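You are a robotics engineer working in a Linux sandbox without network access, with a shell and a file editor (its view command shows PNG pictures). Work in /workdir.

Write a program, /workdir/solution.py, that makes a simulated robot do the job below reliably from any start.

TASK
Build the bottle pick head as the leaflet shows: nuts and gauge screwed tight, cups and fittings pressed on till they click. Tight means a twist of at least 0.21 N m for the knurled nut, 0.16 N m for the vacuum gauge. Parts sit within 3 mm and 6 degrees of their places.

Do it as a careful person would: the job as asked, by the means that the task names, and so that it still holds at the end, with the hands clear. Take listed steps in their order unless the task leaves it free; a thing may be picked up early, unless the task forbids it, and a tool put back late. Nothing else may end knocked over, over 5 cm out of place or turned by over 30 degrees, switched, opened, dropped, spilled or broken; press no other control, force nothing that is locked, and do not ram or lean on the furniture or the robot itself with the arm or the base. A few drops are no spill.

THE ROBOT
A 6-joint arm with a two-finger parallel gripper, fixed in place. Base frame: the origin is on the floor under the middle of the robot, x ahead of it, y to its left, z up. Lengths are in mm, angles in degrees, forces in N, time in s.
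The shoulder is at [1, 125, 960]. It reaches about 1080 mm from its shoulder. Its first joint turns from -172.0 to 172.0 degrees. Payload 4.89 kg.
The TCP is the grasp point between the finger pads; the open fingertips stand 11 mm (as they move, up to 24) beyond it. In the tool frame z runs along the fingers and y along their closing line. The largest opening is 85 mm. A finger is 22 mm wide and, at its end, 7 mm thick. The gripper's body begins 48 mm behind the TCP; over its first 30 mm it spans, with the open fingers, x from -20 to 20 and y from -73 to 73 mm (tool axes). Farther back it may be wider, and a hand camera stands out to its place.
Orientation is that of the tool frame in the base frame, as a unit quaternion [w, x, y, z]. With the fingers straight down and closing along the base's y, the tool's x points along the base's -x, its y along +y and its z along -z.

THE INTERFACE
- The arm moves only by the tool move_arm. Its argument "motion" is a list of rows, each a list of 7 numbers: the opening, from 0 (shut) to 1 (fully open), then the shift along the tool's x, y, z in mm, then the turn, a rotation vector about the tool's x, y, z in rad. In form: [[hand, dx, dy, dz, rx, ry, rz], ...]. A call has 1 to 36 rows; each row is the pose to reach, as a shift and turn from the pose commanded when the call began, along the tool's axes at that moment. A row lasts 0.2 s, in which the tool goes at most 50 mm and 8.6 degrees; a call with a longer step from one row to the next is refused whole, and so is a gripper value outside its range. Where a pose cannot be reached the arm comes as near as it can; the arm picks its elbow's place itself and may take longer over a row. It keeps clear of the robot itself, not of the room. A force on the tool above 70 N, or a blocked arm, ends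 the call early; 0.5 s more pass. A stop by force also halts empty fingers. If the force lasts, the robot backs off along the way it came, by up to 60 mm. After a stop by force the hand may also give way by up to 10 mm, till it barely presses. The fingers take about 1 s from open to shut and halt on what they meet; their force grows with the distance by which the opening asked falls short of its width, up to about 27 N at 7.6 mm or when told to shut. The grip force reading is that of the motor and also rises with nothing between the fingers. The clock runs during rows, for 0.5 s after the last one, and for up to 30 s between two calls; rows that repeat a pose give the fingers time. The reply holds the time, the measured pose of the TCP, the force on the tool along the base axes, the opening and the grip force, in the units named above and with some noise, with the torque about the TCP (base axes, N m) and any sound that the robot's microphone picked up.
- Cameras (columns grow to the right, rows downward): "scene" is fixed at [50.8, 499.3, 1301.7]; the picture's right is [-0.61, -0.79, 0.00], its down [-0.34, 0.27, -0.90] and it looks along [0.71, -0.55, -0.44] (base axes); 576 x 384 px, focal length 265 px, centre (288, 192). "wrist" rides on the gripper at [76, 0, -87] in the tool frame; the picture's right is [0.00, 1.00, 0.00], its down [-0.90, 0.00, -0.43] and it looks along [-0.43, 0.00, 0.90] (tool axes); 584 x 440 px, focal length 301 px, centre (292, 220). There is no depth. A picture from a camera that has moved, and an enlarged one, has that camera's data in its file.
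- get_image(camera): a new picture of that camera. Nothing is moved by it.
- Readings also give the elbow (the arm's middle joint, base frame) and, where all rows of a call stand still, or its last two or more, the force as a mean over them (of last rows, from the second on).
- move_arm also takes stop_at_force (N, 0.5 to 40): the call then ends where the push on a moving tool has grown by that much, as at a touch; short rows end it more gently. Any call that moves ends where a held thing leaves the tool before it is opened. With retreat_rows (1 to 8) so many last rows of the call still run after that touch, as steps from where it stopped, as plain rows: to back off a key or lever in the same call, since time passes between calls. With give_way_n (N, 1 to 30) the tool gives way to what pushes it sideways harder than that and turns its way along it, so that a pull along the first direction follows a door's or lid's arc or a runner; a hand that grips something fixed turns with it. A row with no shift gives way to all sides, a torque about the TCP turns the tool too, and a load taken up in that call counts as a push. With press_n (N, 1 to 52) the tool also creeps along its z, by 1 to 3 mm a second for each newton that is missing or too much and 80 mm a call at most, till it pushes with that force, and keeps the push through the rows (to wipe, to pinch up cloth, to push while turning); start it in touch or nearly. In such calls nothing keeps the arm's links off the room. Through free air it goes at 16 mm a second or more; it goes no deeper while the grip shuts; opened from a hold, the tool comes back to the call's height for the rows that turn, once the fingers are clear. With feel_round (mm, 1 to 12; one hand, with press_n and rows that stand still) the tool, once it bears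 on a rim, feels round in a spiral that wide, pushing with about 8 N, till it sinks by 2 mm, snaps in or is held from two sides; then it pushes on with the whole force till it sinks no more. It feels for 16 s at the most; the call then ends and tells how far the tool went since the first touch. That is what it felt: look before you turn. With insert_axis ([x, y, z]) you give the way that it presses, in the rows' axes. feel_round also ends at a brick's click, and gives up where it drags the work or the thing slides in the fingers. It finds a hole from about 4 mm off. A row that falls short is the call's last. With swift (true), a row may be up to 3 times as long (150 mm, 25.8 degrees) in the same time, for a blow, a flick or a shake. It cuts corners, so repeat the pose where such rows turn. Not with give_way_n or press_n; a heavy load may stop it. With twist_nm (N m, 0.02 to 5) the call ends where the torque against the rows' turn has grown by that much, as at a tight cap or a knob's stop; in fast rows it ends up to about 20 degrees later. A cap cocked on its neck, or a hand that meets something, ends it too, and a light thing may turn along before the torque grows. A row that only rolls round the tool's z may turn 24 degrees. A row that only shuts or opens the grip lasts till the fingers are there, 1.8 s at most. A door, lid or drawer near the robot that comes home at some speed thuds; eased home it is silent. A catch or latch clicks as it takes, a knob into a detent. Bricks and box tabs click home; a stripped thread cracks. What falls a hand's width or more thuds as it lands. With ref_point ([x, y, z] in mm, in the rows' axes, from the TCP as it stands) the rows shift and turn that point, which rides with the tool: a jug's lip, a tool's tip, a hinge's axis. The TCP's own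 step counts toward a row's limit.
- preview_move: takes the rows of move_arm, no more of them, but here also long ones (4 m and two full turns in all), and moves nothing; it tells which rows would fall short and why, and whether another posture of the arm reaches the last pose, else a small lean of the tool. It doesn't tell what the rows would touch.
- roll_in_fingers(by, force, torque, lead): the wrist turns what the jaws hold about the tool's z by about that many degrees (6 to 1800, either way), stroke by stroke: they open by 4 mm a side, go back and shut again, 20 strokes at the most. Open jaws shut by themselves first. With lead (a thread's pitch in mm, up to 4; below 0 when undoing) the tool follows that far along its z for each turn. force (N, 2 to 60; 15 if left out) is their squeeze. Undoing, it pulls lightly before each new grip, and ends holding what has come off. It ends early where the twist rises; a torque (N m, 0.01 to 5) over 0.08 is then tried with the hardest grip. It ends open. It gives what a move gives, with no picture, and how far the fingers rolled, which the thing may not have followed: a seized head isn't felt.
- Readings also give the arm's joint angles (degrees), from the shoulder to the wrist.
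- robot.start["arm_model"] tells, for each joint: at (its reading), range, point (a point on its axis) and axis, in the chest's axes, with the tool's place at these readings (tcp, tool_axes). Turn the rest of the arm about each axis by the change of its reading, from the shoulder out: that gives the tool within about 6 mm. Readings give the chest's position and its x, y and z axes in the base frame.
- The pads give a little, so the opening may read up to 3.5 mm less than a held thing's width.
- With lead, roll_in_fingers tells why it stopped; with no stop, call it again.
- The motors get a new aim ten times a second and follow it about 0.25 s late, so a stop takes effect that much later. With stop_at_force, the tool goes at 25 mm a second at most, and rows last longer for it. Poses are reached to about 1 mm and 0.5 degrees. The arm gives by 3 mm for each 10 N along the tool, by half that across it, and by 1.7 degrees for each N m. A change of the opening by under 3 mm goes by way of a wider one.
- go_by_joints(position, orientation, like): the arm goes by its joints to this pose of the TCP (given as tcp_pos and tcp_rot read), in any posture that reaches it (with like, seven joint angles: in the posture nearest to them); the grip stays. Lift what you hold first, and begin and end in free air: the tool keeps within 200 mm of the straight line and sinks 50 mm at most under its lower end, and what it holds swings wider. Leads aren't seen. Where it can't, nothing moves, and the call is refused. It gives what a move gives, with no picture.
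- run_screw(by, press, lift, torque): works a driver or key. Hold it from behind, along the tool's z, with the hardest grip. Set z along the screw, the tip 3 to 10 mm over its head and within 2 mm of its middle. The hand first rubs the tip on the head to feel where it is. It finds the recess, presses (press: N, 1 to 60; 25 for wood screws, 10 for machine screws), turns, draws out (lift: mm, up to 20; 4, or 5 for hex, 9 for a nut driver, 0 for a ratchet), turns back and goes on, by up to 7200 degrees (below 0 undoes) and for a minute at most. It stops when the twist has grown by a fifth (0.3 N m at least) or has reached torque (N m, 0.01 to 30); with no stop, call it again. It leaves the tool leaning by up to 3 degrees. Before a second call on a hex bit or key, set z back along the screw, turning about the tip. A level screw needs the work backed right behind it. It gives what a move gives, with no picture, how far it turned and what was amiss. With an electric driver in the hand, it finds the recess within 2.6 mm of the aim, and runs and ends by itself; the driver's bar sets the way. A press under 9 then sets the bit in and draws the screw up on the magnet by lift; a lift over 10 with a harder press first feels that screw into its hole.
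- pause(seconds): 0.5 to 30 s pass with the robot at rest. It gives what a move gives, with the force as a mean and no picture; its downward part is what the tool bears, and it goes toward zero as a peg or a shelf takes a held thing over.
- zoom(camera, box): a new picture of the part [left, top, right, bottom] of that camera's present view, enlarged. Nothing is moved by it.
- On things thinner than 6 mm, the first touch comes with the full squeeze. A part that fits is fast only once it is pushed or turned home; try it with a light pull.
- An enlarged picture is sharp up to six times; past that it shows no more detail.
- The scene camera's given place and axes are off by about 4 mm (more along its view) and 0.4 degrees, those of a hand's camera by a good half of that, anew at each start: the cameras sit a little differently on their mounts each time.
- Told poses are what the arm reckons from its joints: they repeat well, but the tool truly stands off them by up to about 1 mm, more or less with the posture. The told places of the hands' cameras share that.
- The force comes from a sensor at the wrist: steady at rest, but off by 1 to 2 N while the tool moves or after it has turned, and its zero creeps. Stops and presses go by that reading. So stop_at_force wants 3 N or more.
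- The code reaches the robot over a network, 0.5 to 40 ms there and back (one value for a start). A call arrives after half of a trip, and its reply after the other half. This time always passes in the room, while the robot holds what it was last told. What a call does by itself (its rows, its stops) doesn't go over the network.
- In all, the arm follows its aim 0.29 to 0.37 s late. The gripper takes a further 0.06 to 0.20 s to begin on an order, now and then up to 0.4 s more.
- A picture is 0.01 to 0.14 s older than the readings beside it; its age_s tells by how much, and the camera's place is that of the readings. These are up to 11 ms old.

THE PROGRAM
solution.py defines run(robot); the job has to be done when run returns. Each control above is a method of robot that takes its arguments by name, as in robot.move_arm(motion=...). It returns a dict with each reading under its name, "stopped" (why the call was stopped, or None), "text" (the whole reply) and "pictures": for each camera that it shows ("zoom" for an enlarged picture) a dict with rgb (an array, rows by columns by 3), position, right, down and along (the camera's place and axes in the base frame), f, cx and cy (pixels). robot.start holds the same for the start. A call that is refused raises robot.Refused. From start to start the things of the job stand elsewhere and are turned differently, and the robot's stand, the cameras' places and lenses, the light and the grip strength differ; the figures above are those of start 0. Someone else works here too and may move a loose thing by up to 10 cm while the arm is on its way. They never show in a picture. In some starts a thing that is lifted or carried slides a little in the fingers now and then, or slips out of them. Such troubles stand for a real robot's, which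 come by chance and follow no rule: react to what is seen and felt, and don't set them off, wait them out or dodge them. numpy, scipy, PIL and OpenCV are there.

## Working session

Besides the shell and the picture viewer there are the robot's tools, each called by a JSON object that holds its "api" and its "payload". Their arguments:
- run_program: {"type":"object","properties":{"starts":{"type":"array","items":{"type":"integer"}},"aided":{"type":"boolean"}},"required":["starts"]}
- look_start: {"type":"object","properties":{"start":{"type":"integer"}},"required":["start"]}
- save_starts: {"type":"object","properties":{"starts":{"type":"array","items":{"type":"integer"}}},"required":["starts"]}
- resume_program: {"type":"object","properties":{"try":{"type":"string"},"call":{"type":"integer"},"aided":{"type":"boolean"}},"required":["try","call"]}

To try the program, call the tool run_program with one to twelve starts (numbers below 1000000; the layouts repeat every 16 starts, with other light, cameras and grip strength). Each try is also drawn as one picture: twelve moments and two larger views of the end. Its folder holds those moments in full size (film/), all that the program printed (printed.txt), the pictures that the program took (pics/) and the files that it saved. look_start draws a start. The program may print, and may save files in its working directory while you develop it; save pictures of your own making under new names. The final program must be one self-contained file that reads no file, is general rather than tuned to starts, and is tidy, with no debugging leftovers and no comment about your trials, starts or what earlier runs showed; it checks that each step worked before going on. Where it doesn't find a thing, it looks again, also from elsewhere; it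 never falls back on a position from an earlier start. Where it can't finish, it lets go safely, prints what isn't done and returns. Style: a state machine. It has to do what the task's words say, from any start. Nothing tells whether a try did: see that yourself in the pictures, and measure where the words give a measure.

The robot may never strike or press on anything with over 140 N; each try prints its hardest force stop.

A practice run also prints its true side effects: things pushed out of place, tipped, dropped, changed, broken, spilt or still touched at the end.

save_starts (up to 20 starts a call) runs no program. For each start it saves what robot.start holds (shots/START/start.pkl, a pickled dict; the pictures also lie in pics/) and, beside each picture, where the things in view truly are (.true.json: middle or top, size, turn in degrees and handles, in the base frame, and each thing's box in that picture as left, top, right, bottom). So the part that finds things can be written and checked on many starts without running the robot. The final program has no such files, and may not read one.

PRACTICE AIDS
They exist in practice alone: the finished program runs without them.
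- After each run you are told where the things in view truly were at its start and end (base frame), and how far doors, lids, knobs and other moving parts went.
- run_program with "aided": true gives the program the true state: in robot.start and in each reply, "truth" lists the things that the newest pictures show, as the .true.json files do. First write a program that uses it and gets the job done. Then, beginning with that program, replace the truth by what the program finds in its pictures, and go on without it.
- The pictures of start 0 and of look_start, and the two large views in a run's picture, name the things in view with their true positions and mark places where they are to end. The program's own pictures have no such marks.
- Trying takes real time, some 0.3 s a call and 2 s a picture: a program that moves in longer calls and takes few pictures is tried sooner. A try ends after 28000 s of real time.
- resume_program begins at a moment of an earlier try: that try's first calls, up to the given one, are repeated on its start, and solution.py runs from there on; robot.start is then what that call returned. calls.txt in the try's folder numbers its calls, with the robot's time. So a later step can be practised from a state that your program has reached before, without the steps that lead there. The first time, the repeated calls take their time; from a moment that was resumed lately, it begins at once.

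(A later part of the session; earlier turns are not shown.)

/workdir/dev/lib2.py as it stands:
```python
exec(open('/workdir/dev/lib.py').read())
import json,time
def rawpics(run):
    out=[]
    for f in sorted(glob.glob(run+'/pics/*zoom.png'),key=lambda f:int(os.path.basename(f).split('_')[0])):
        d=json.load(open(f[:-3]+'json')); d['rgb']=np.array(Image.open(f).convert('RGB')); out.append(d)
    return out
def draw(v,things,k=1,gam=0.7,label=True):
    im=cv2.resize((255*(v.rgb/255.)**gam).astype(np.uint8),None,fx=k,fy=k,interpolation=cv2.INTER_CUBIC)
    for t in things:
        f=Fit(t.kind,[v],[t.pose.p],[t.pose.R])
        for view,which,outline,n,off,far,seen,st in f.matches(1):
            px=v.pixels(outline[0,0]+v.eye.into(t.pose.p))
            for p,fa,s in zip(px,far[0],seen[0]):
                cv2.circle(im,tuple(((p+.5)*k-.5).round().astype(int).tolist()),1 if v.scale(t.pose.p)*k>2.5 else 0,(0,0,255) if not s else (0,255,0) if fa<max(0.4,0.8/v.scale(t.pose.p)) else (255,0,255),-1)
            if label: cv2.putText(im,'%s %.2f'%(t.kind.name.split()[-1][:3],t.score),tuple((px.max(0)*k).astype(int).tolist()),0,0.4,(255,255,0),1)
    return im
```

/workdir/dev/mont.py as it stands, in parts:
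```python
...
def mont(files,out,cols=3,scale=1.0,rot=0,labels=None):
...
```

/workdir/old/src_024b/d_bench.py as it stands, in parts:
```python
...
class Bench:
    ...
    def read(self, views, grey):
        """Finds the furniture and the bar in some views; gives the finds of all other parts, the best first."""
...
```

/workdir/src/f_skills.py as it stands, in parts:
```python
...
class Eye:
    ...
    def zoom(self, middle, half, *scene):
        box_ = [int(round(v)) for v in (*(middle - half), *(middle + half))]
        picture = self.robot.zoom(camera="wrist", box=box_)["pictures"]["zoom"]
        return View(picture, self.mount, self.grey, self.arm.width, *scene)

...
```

View /workdir/tmp/close0.png

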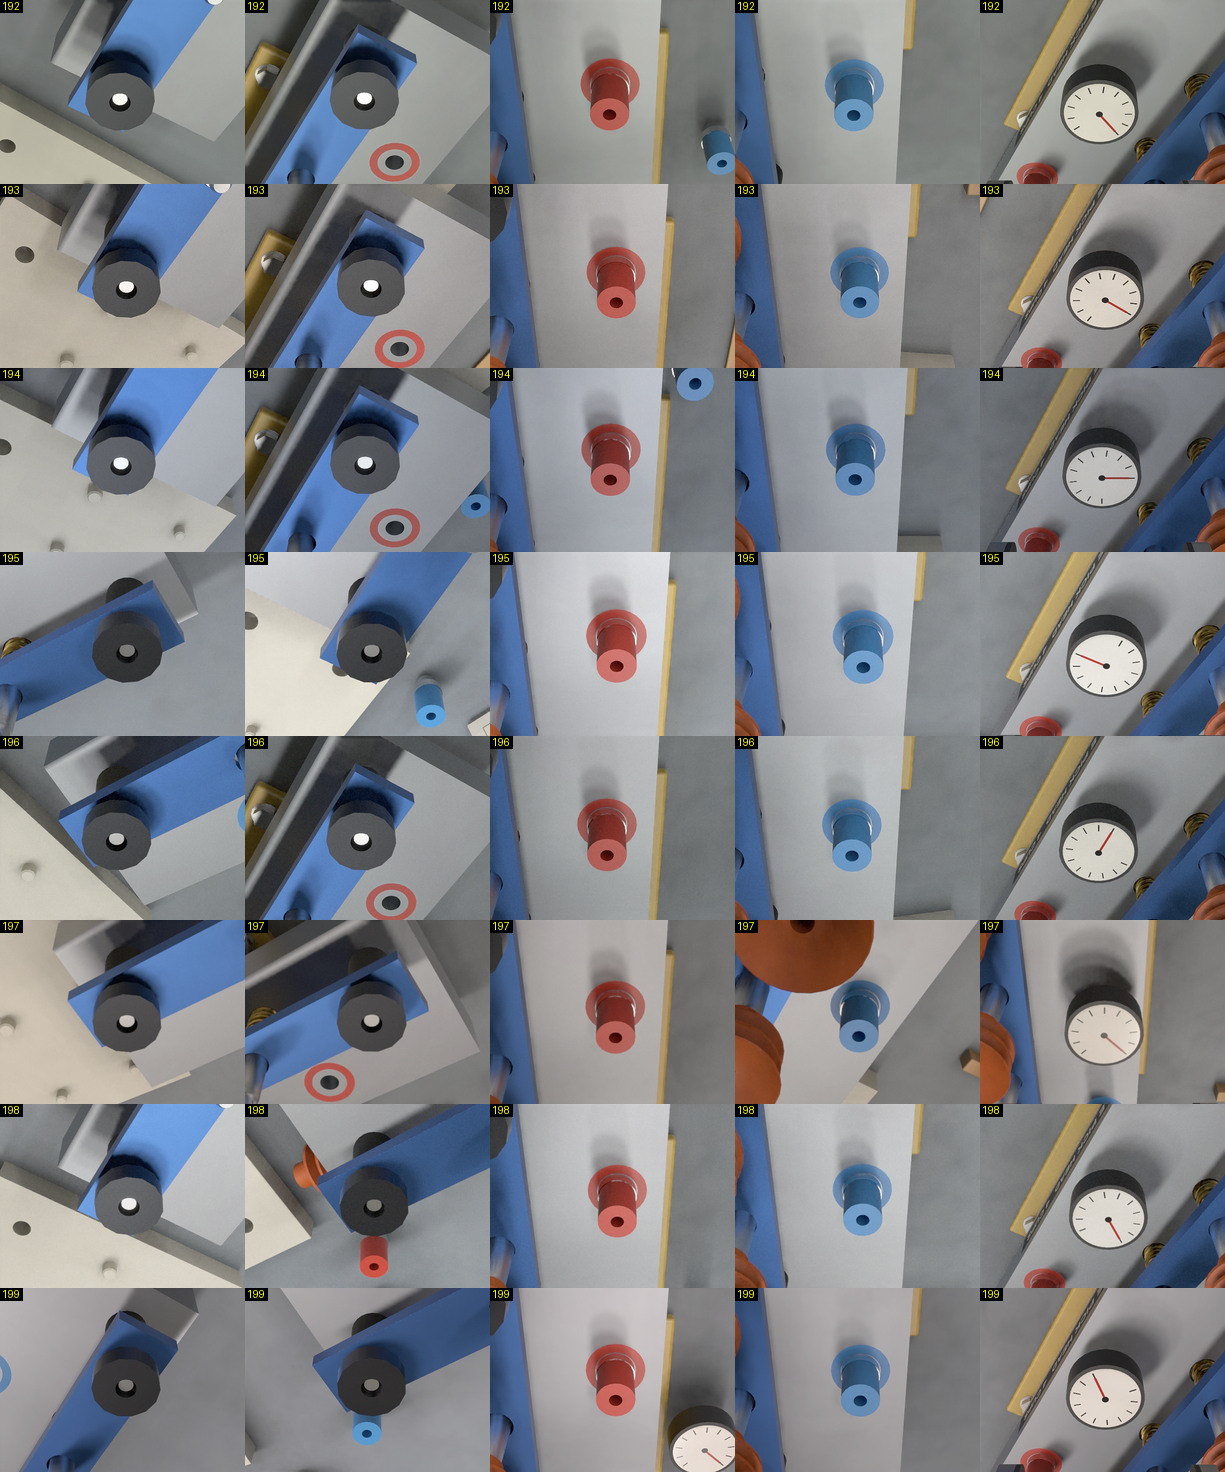

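View /workdir/tmp/close1.png

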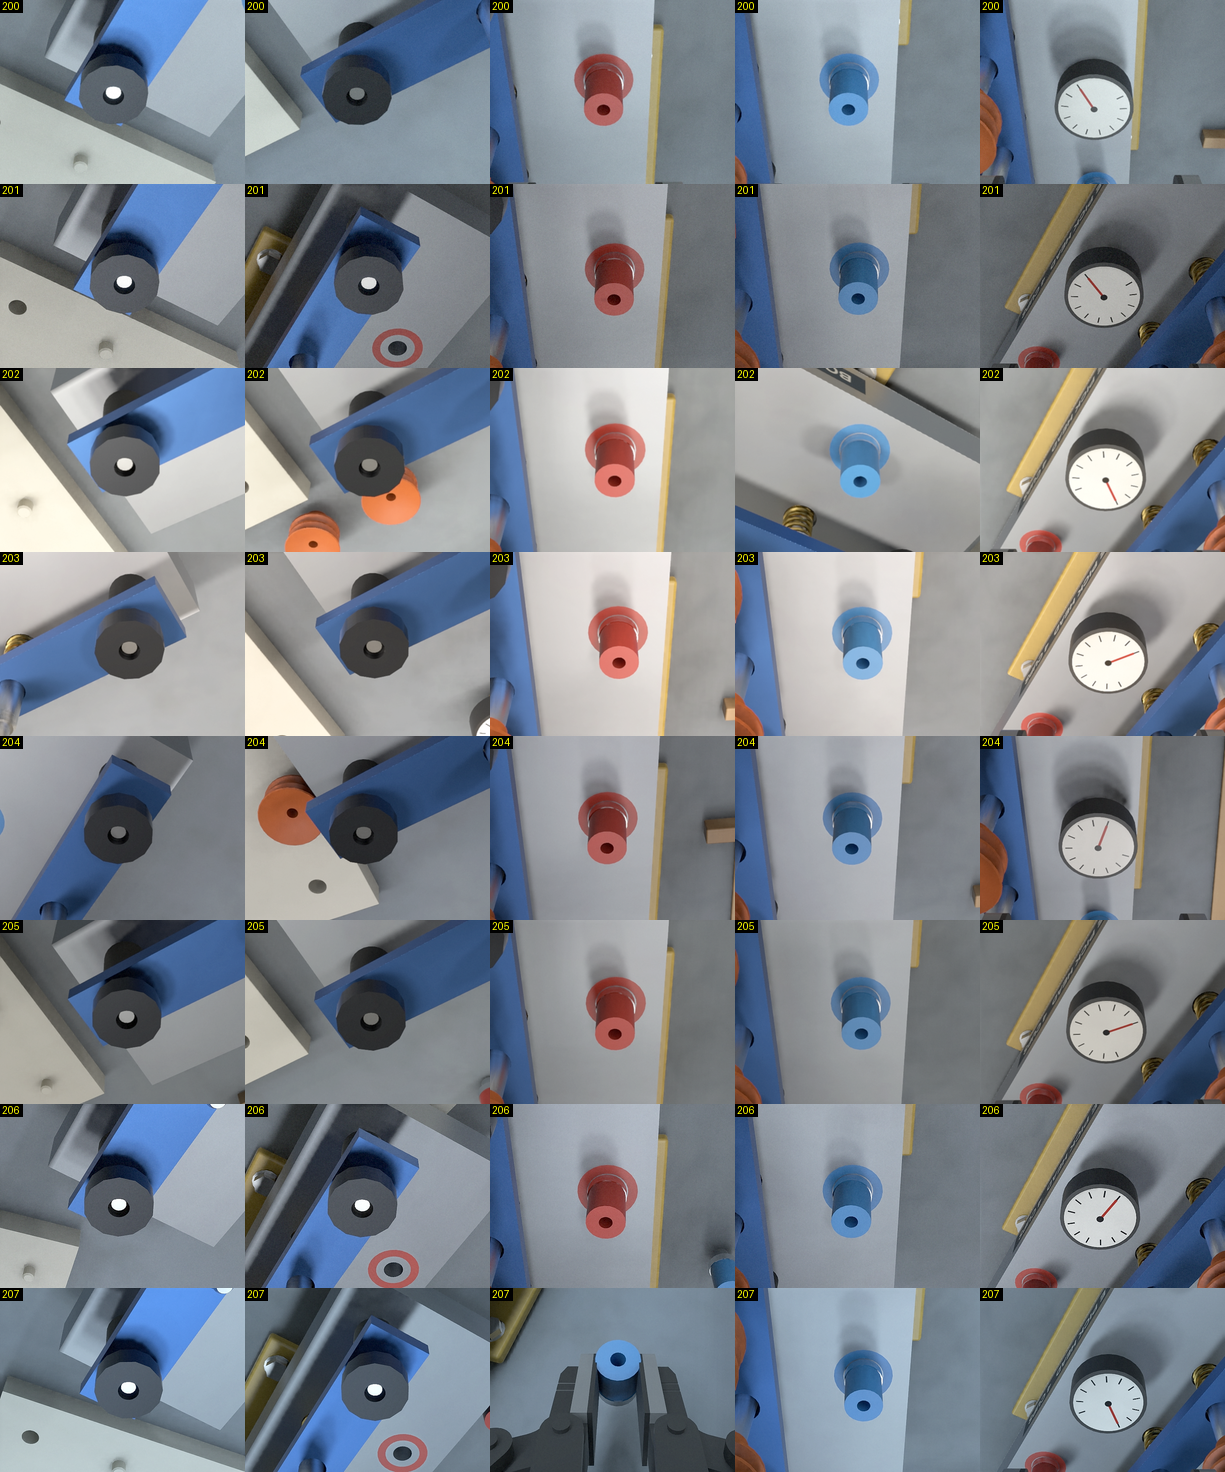

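View /workdir/tmp/ends.png

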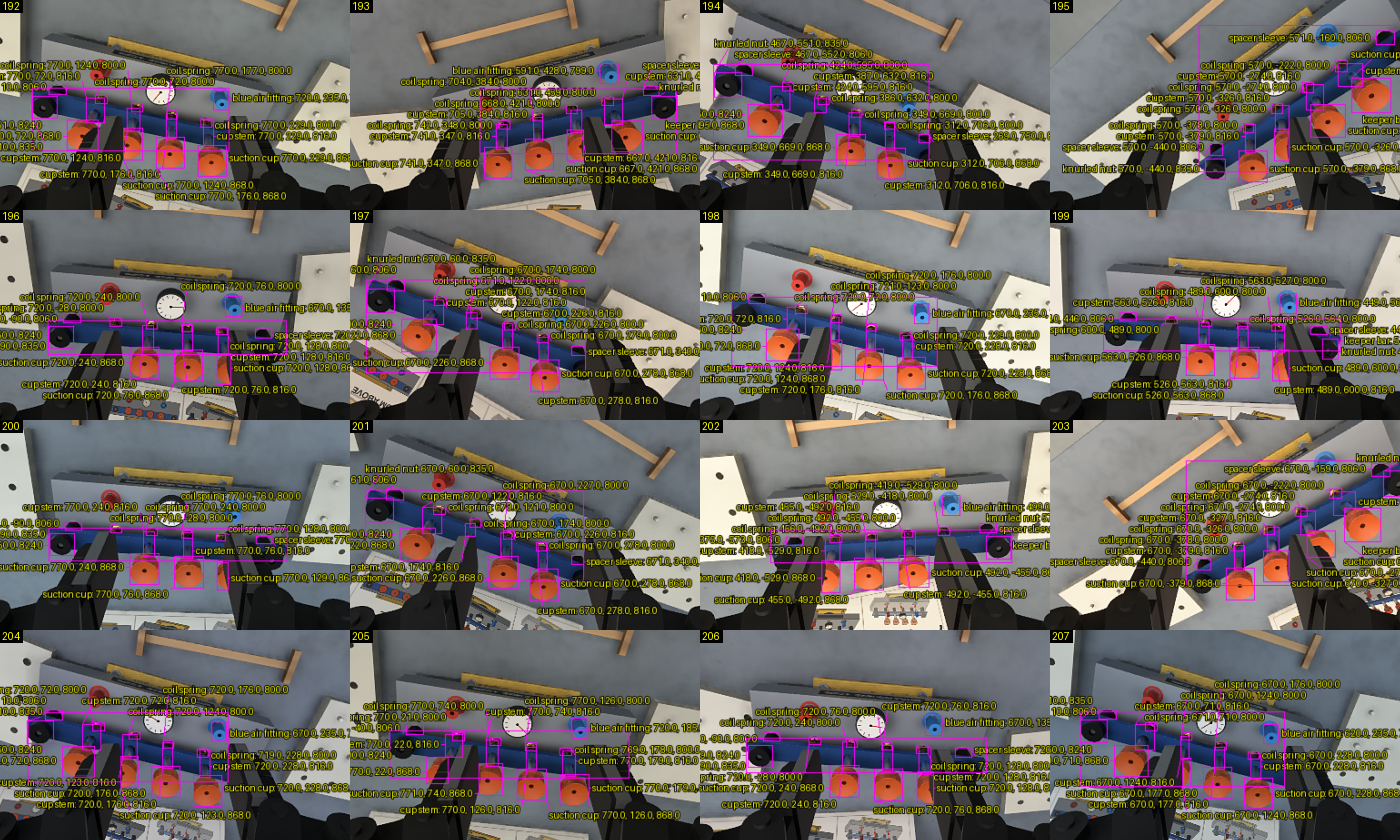

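```bash
cd /workdir && grep -n -B1 -A1 roll_in runs/035_start202/calls.txt | head -26 | cut -d- -f2- | tr '\n' ';'; echo; grep -B1 roll_in runs/035_start201/calls.txt | head -18 | tr '\n' ';'; echo; grep -h "> roll" runs/03[012]*/log.txt | sed -E 's/.*by=([0-9]+).*lead=[0-9.]+ \| ([^|]*)\|.*/\1 \2/' | sort | uniq -c; grep -h -B3 -A6 "tight False" runs/0[23]*/log.txt | cut -c1-200 | head -30
python - <<'EOF'
exec(open('/workdir/dev/lib2.py').read())
d='runs/034_start192'
calls=[l.split() for l in open(d+'/calls.txt') if l[0].isdigit()]
fs=sorted(glob.glob(d+'/pics/*zoom.png'),key=lambda f:int(os.path.basename(f).split('_')[0]))
zs=[c for c in calls if c[-1]=='zoom']
sel=[(c,f) for c,f in zip(zs,fs) if 470<float(c[1])<900]
print(len(sel))
mont([(255*(np.array(Image.open(f).convert('RGB'))/255.)**.7).astype(np.uint8) for c,f in sel],'/workdir/tmp/m.png',10,0.25,labels=[c[0] for c,f in sel])
EOF
```

```text
349 783.8 s move_arm;350:350 826.0 s roll_in_fingers;351 832.0 s move_arm;352:352 874.1 s roll_in_fingers;353 880.2 s move_arm;354:354 922.2 s roll_in_fingers;355 928.2 s move_arm;356:356 942.5 s roll_in_fingers;357 944.2 s move_arm;-;384 1004.0 s move_arm;385:385 1046.0 s roll_in_fingers;386 1052.0 s move_arm;387:387 1094.0 s roll_in_fingers;388 1100.1 s move_arm;389:389 1151.2 s roll_in_fingers;390 1152.2 s move_arm;-;401 1172.4 s move_arm;402:402 1184.8 s roll_in_fingers;403 1185.8 s move_arm;-;565 1577.2 s move_arm;566:566 1583.5 s roll_in_fingers;567 1585.9 s move_arm;568:568 1592.5 s roll_in_fingers;
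312 735.5 s move_arm;313 778.9 s roll_in_fingers;314 785.0 s move_arm;315 829.1 s roll_in_fingers;316 835.2 s move_arm;317 878.7 s roll_in_fingers;318 884.8 s move_arm;319 898.5 s roll_in_fingers;--;350 966.2 s move_arm;351 1010.2 s roll_in_fingers;352 1016.4 s move_arm;353 1061.0 s roll_in_fingers;354 1067.2 s move_arm;355 1111.2 s roll_in_fingers;356 1117.3 s move_arm;357 1130.3 s roll_in_fingers;--;
     24 50 the twist at the wrist rose to the torque asked for 
     48 720 the twist at the wrist rose to the torque asked for 
57
```

View /workdir/tmp/m.png

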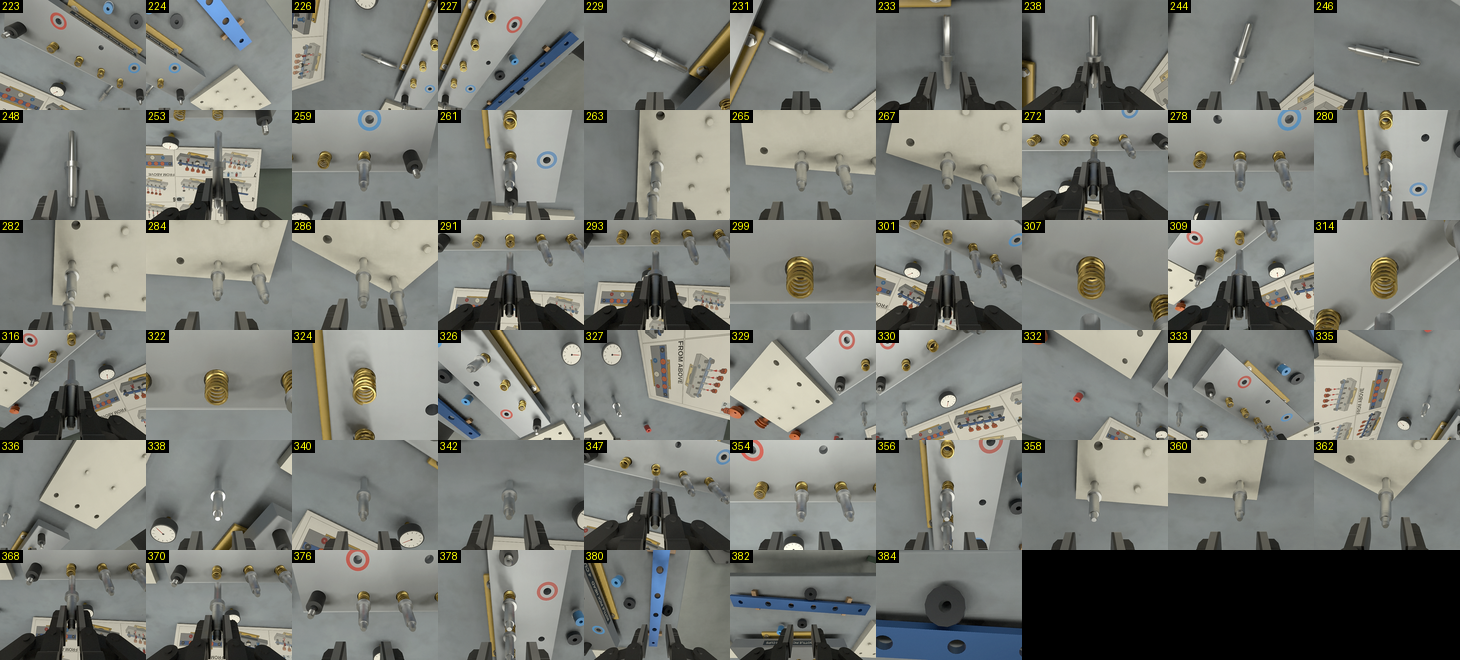

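```bash
cd /workdir && cmp solution.py old/solution_clean1.py && printf 'def run(robot):\n    print(robot.start["text"])\n' > solution.py
```

```text
(no output)
```

{"api": "resume_program", "payload": {"try": "035_start202", "call": 389}}

```text
start 202: the program ran to its end; ended at 1151 s after 0 calls; force stops 0; side effects: none; picture: runs/036_start202/film.png
truly, at the start (base frame, mm): coil spring middle [700.0, -345.0, 752.0], turned 151.0 degrees; cup stem middle [762.0, -213.0, 790.0], turned -45.0 degrees; coil spring middle [545.0, -271.0, 752.0], turned 45.0 degrees; cup stem middle [726.0, -250.0, 790.0], turned -45.0 degrees; coil spring middle [686.0, -424.0, 752.0], turned -67.0 degrees; cup stem middle [689.0, -287.0, 790.0], turned -45.0 degrees; coil spring middle [524.0, -197.0, 752.0], turned -97.0 degrees; cup stem middle [652.0, -324.0, 790.0], turned -45.0 degrees; spacer sleeve middle [600.0, -266.0, 772.0], turned -132.0 degrees; spacer sleeve middle [794.0, -278.0, 754.0], turned 165.0 degrees; keeper bar middle [351.0, -370.0, 756.0], turned -133.0 degrees; suction cup middle [369.0, -684.0, 755.0], turned 58.0 degrees; suction cup middle [289.0, -546.0, 755.0], turned -62.0 degrees; suction cup middle [174.0, -520.0, 755.0], turned -34.0 degrees; suction cup middle [405.0, -636.0, 755.0], turned 103.0 degrees; knurled nut middle [594.0, -478.0, 747.0], turned -60.0 degrees
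truly, at the end (base frame, mm): cup stem middle [418.0, -529.0, 816.0], turned -56.0 degrees; keeper bar middle [473.0, -474.0, 824.0], turned -135.0 degrees; suction cup middle [369.0, -684.0, 755.0], turned 58.0 degrees; suction cup middle [289.0, -546.0, 755.0], turned -62.0 degrees; suction cup middle [174.0, -520.0, 755.0], turned -34.0 degrees; suction cup middle [405.0, -636.0, 755.0], turned 103.0 degrees; knurled nut middle [375.0, -573.0, 835.0], turned -105.0 degrees; red air fitting middle [260.0, -380.0, 758.0], turned 168.0 degrees; vacuum gauge middle [133.0, -546.0, 759.0], turned -133.0 degrees; cup board middle [227.0, -665.0, 753.0], turned -135.0 degrees; keeper rest middle [351.0, -370.0, 746.0], turned -133.0 degrees; leaflet middle [575.0, -732.0, 873.0], turned -125.0 degrees
t: 1151.2
tcp_pos: [375.1, -573.5, 856.5]
tcp_rot: [-0.003, 0.967, 0.253, 0.001]
wrist_force: [-2.4, -1.5, 3.1]
mean force: [-2.53, -1.42, 3.21]
wrist_torque: [0.22, -0.35, 0.03]
grip_width: 41.3
grasp_force: 0.0
joint angles: [-73.1, 31.2, 0.0, 93.7, 124.6, 89.8, 77.6]
elbow: [131.0, -208.2, 1324.0]
chest position: [-0.0, 0.0, 960.0]
chest axes: [[1.0, 0.0, 0.0], [0.0, 1.0, 0.0], [0.0, 0.0, 1.0]]
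fingers rolled: 680.0
strokes: 6
stopped: it turns too hard, or the strokes slip, at about 0.26 N m
```

{"api": "resume_program", "payload": {"try": "035_start202", "call": 402}}

```text
start 202: the program ran to its end; ended at 1185 s after 0 calls; force stops 0; side effects: none; picture: runs/037_start202/film.png
truly, at the start (base frame, mm): coil spring middle [700.0, -345.0, 752.0], turned 151.0 degrees; cup stem middle [762.0, -213.0, 790.0], turned -45.0 degrees; coil spring middle [545.0, -271.0, 752.0], turned 45.0 degrees; cup stem middle [726.0, -250.0, 790.0], turned -45.0 degrees; coil spring middle [686.0, -424.0, 752.0], turned -67.0 degrees; cup stem middle [689.0, -287.0, 790.0], turned -45.0 degrees; coil spring middle [524.0, -197.0, 752.0], turned -97.0 degrees; cup stem middle [652.0, -324.0, 790.0], turned -45.0 degrees; spacer sleeve middle [600.0, -266.0, 772.0], turned -132.0 degrees; spacer sleeve middle [794.0, -278.0, 754.0], turned 165.0 degrees; keeper bar middle [351.0, -370.0, 756.0], turned -133.0 degrees; suction cup middle [369.0, -684.0, 755.0], turned 58.0 degrees; suction cup middle [289.0, -546.0, 755.0], turned -62.0 degrees; suction cup middle [174.0, -520.0, 755.0], turned -34.0 degrees; suction cup middle [405.0, -636.0, 755.0], turned 103.0 degrees; knurled nut middle [594.0, -478.0, 747.0], turned -60.0 degrees
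truly, at the end (base frame, mm): cup stem middle [455.0, -492.0, 816.0], turned -60.0 degrees; spacer sleeve middle [375.0, -573.0, 806.0], turned 164.0 degrees; keeper bar middle [473.0, -474.0, 824.0], turned -135.0 degrees; suction cup middle [369.0, -684.0, 755.0], turned 58.0 degrees; suction cup middle [289.0, -546.0, 755.0], turned -62.0 degrees; suction cup middle [174.0, -520.0, 755.0], turned -34.0 degrees; suction cup middle [405.0, -636.0, 755.0], turned 103.0 degrees; knurled nut middle [375.0, -573.0, 835.0], turned -111.0 degrees; red air fitting middle [260.0, -380.0, 758.0], turned 168.0 degrees; vacuum gauge middle [133.0, -546.0, 759.0], turned -133.0 degrees; cup board middle [227.0, -665.0, 753.0], turned -135.0 degrees; keeper rest middle [351.0, -370.0, 746.0], turned -133.0 degrees; leaflet middle [575.0, -732.0, 873.0], turned -125.0 degrees
t: 1184.8
tcp_pos: [374.8, -573.5, 855.9]
tcp_rot: [0.001, -0.016, 1.0, 0.0]
wrist_force: [0.1, 0.4, 0.7]
mean force: [0.02, 0.33, 0.61]
wrist_torque: [-0.04, 0.01, 0.01]
grip_width: 41.3
grasp_force: 0.0
joint angles: [-73.1, 31.1, 0.0, 94.1, 125.3, 89.9, -74.9]
elbow: [131.0, -208.2, 1324.0]
chest position: [-0.0, 0.0, 960.0]
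chest axes: [[1.0, 0.0, 0.0], [0.0, 1.0, 0.0], [0.0, 0.0, 1.0]]
fingers rolled: 9.0
strokes: 2
stopped: the twist at the wrist rose to the torque asked for
```

```bash
cd /workdir && cp old/solution_clean1.py solution.py && cmp solution.py runs/035_start207/solution.py && cmp solution.py runs/034_start192/solution.py && echo restored
```

```text
restored
```

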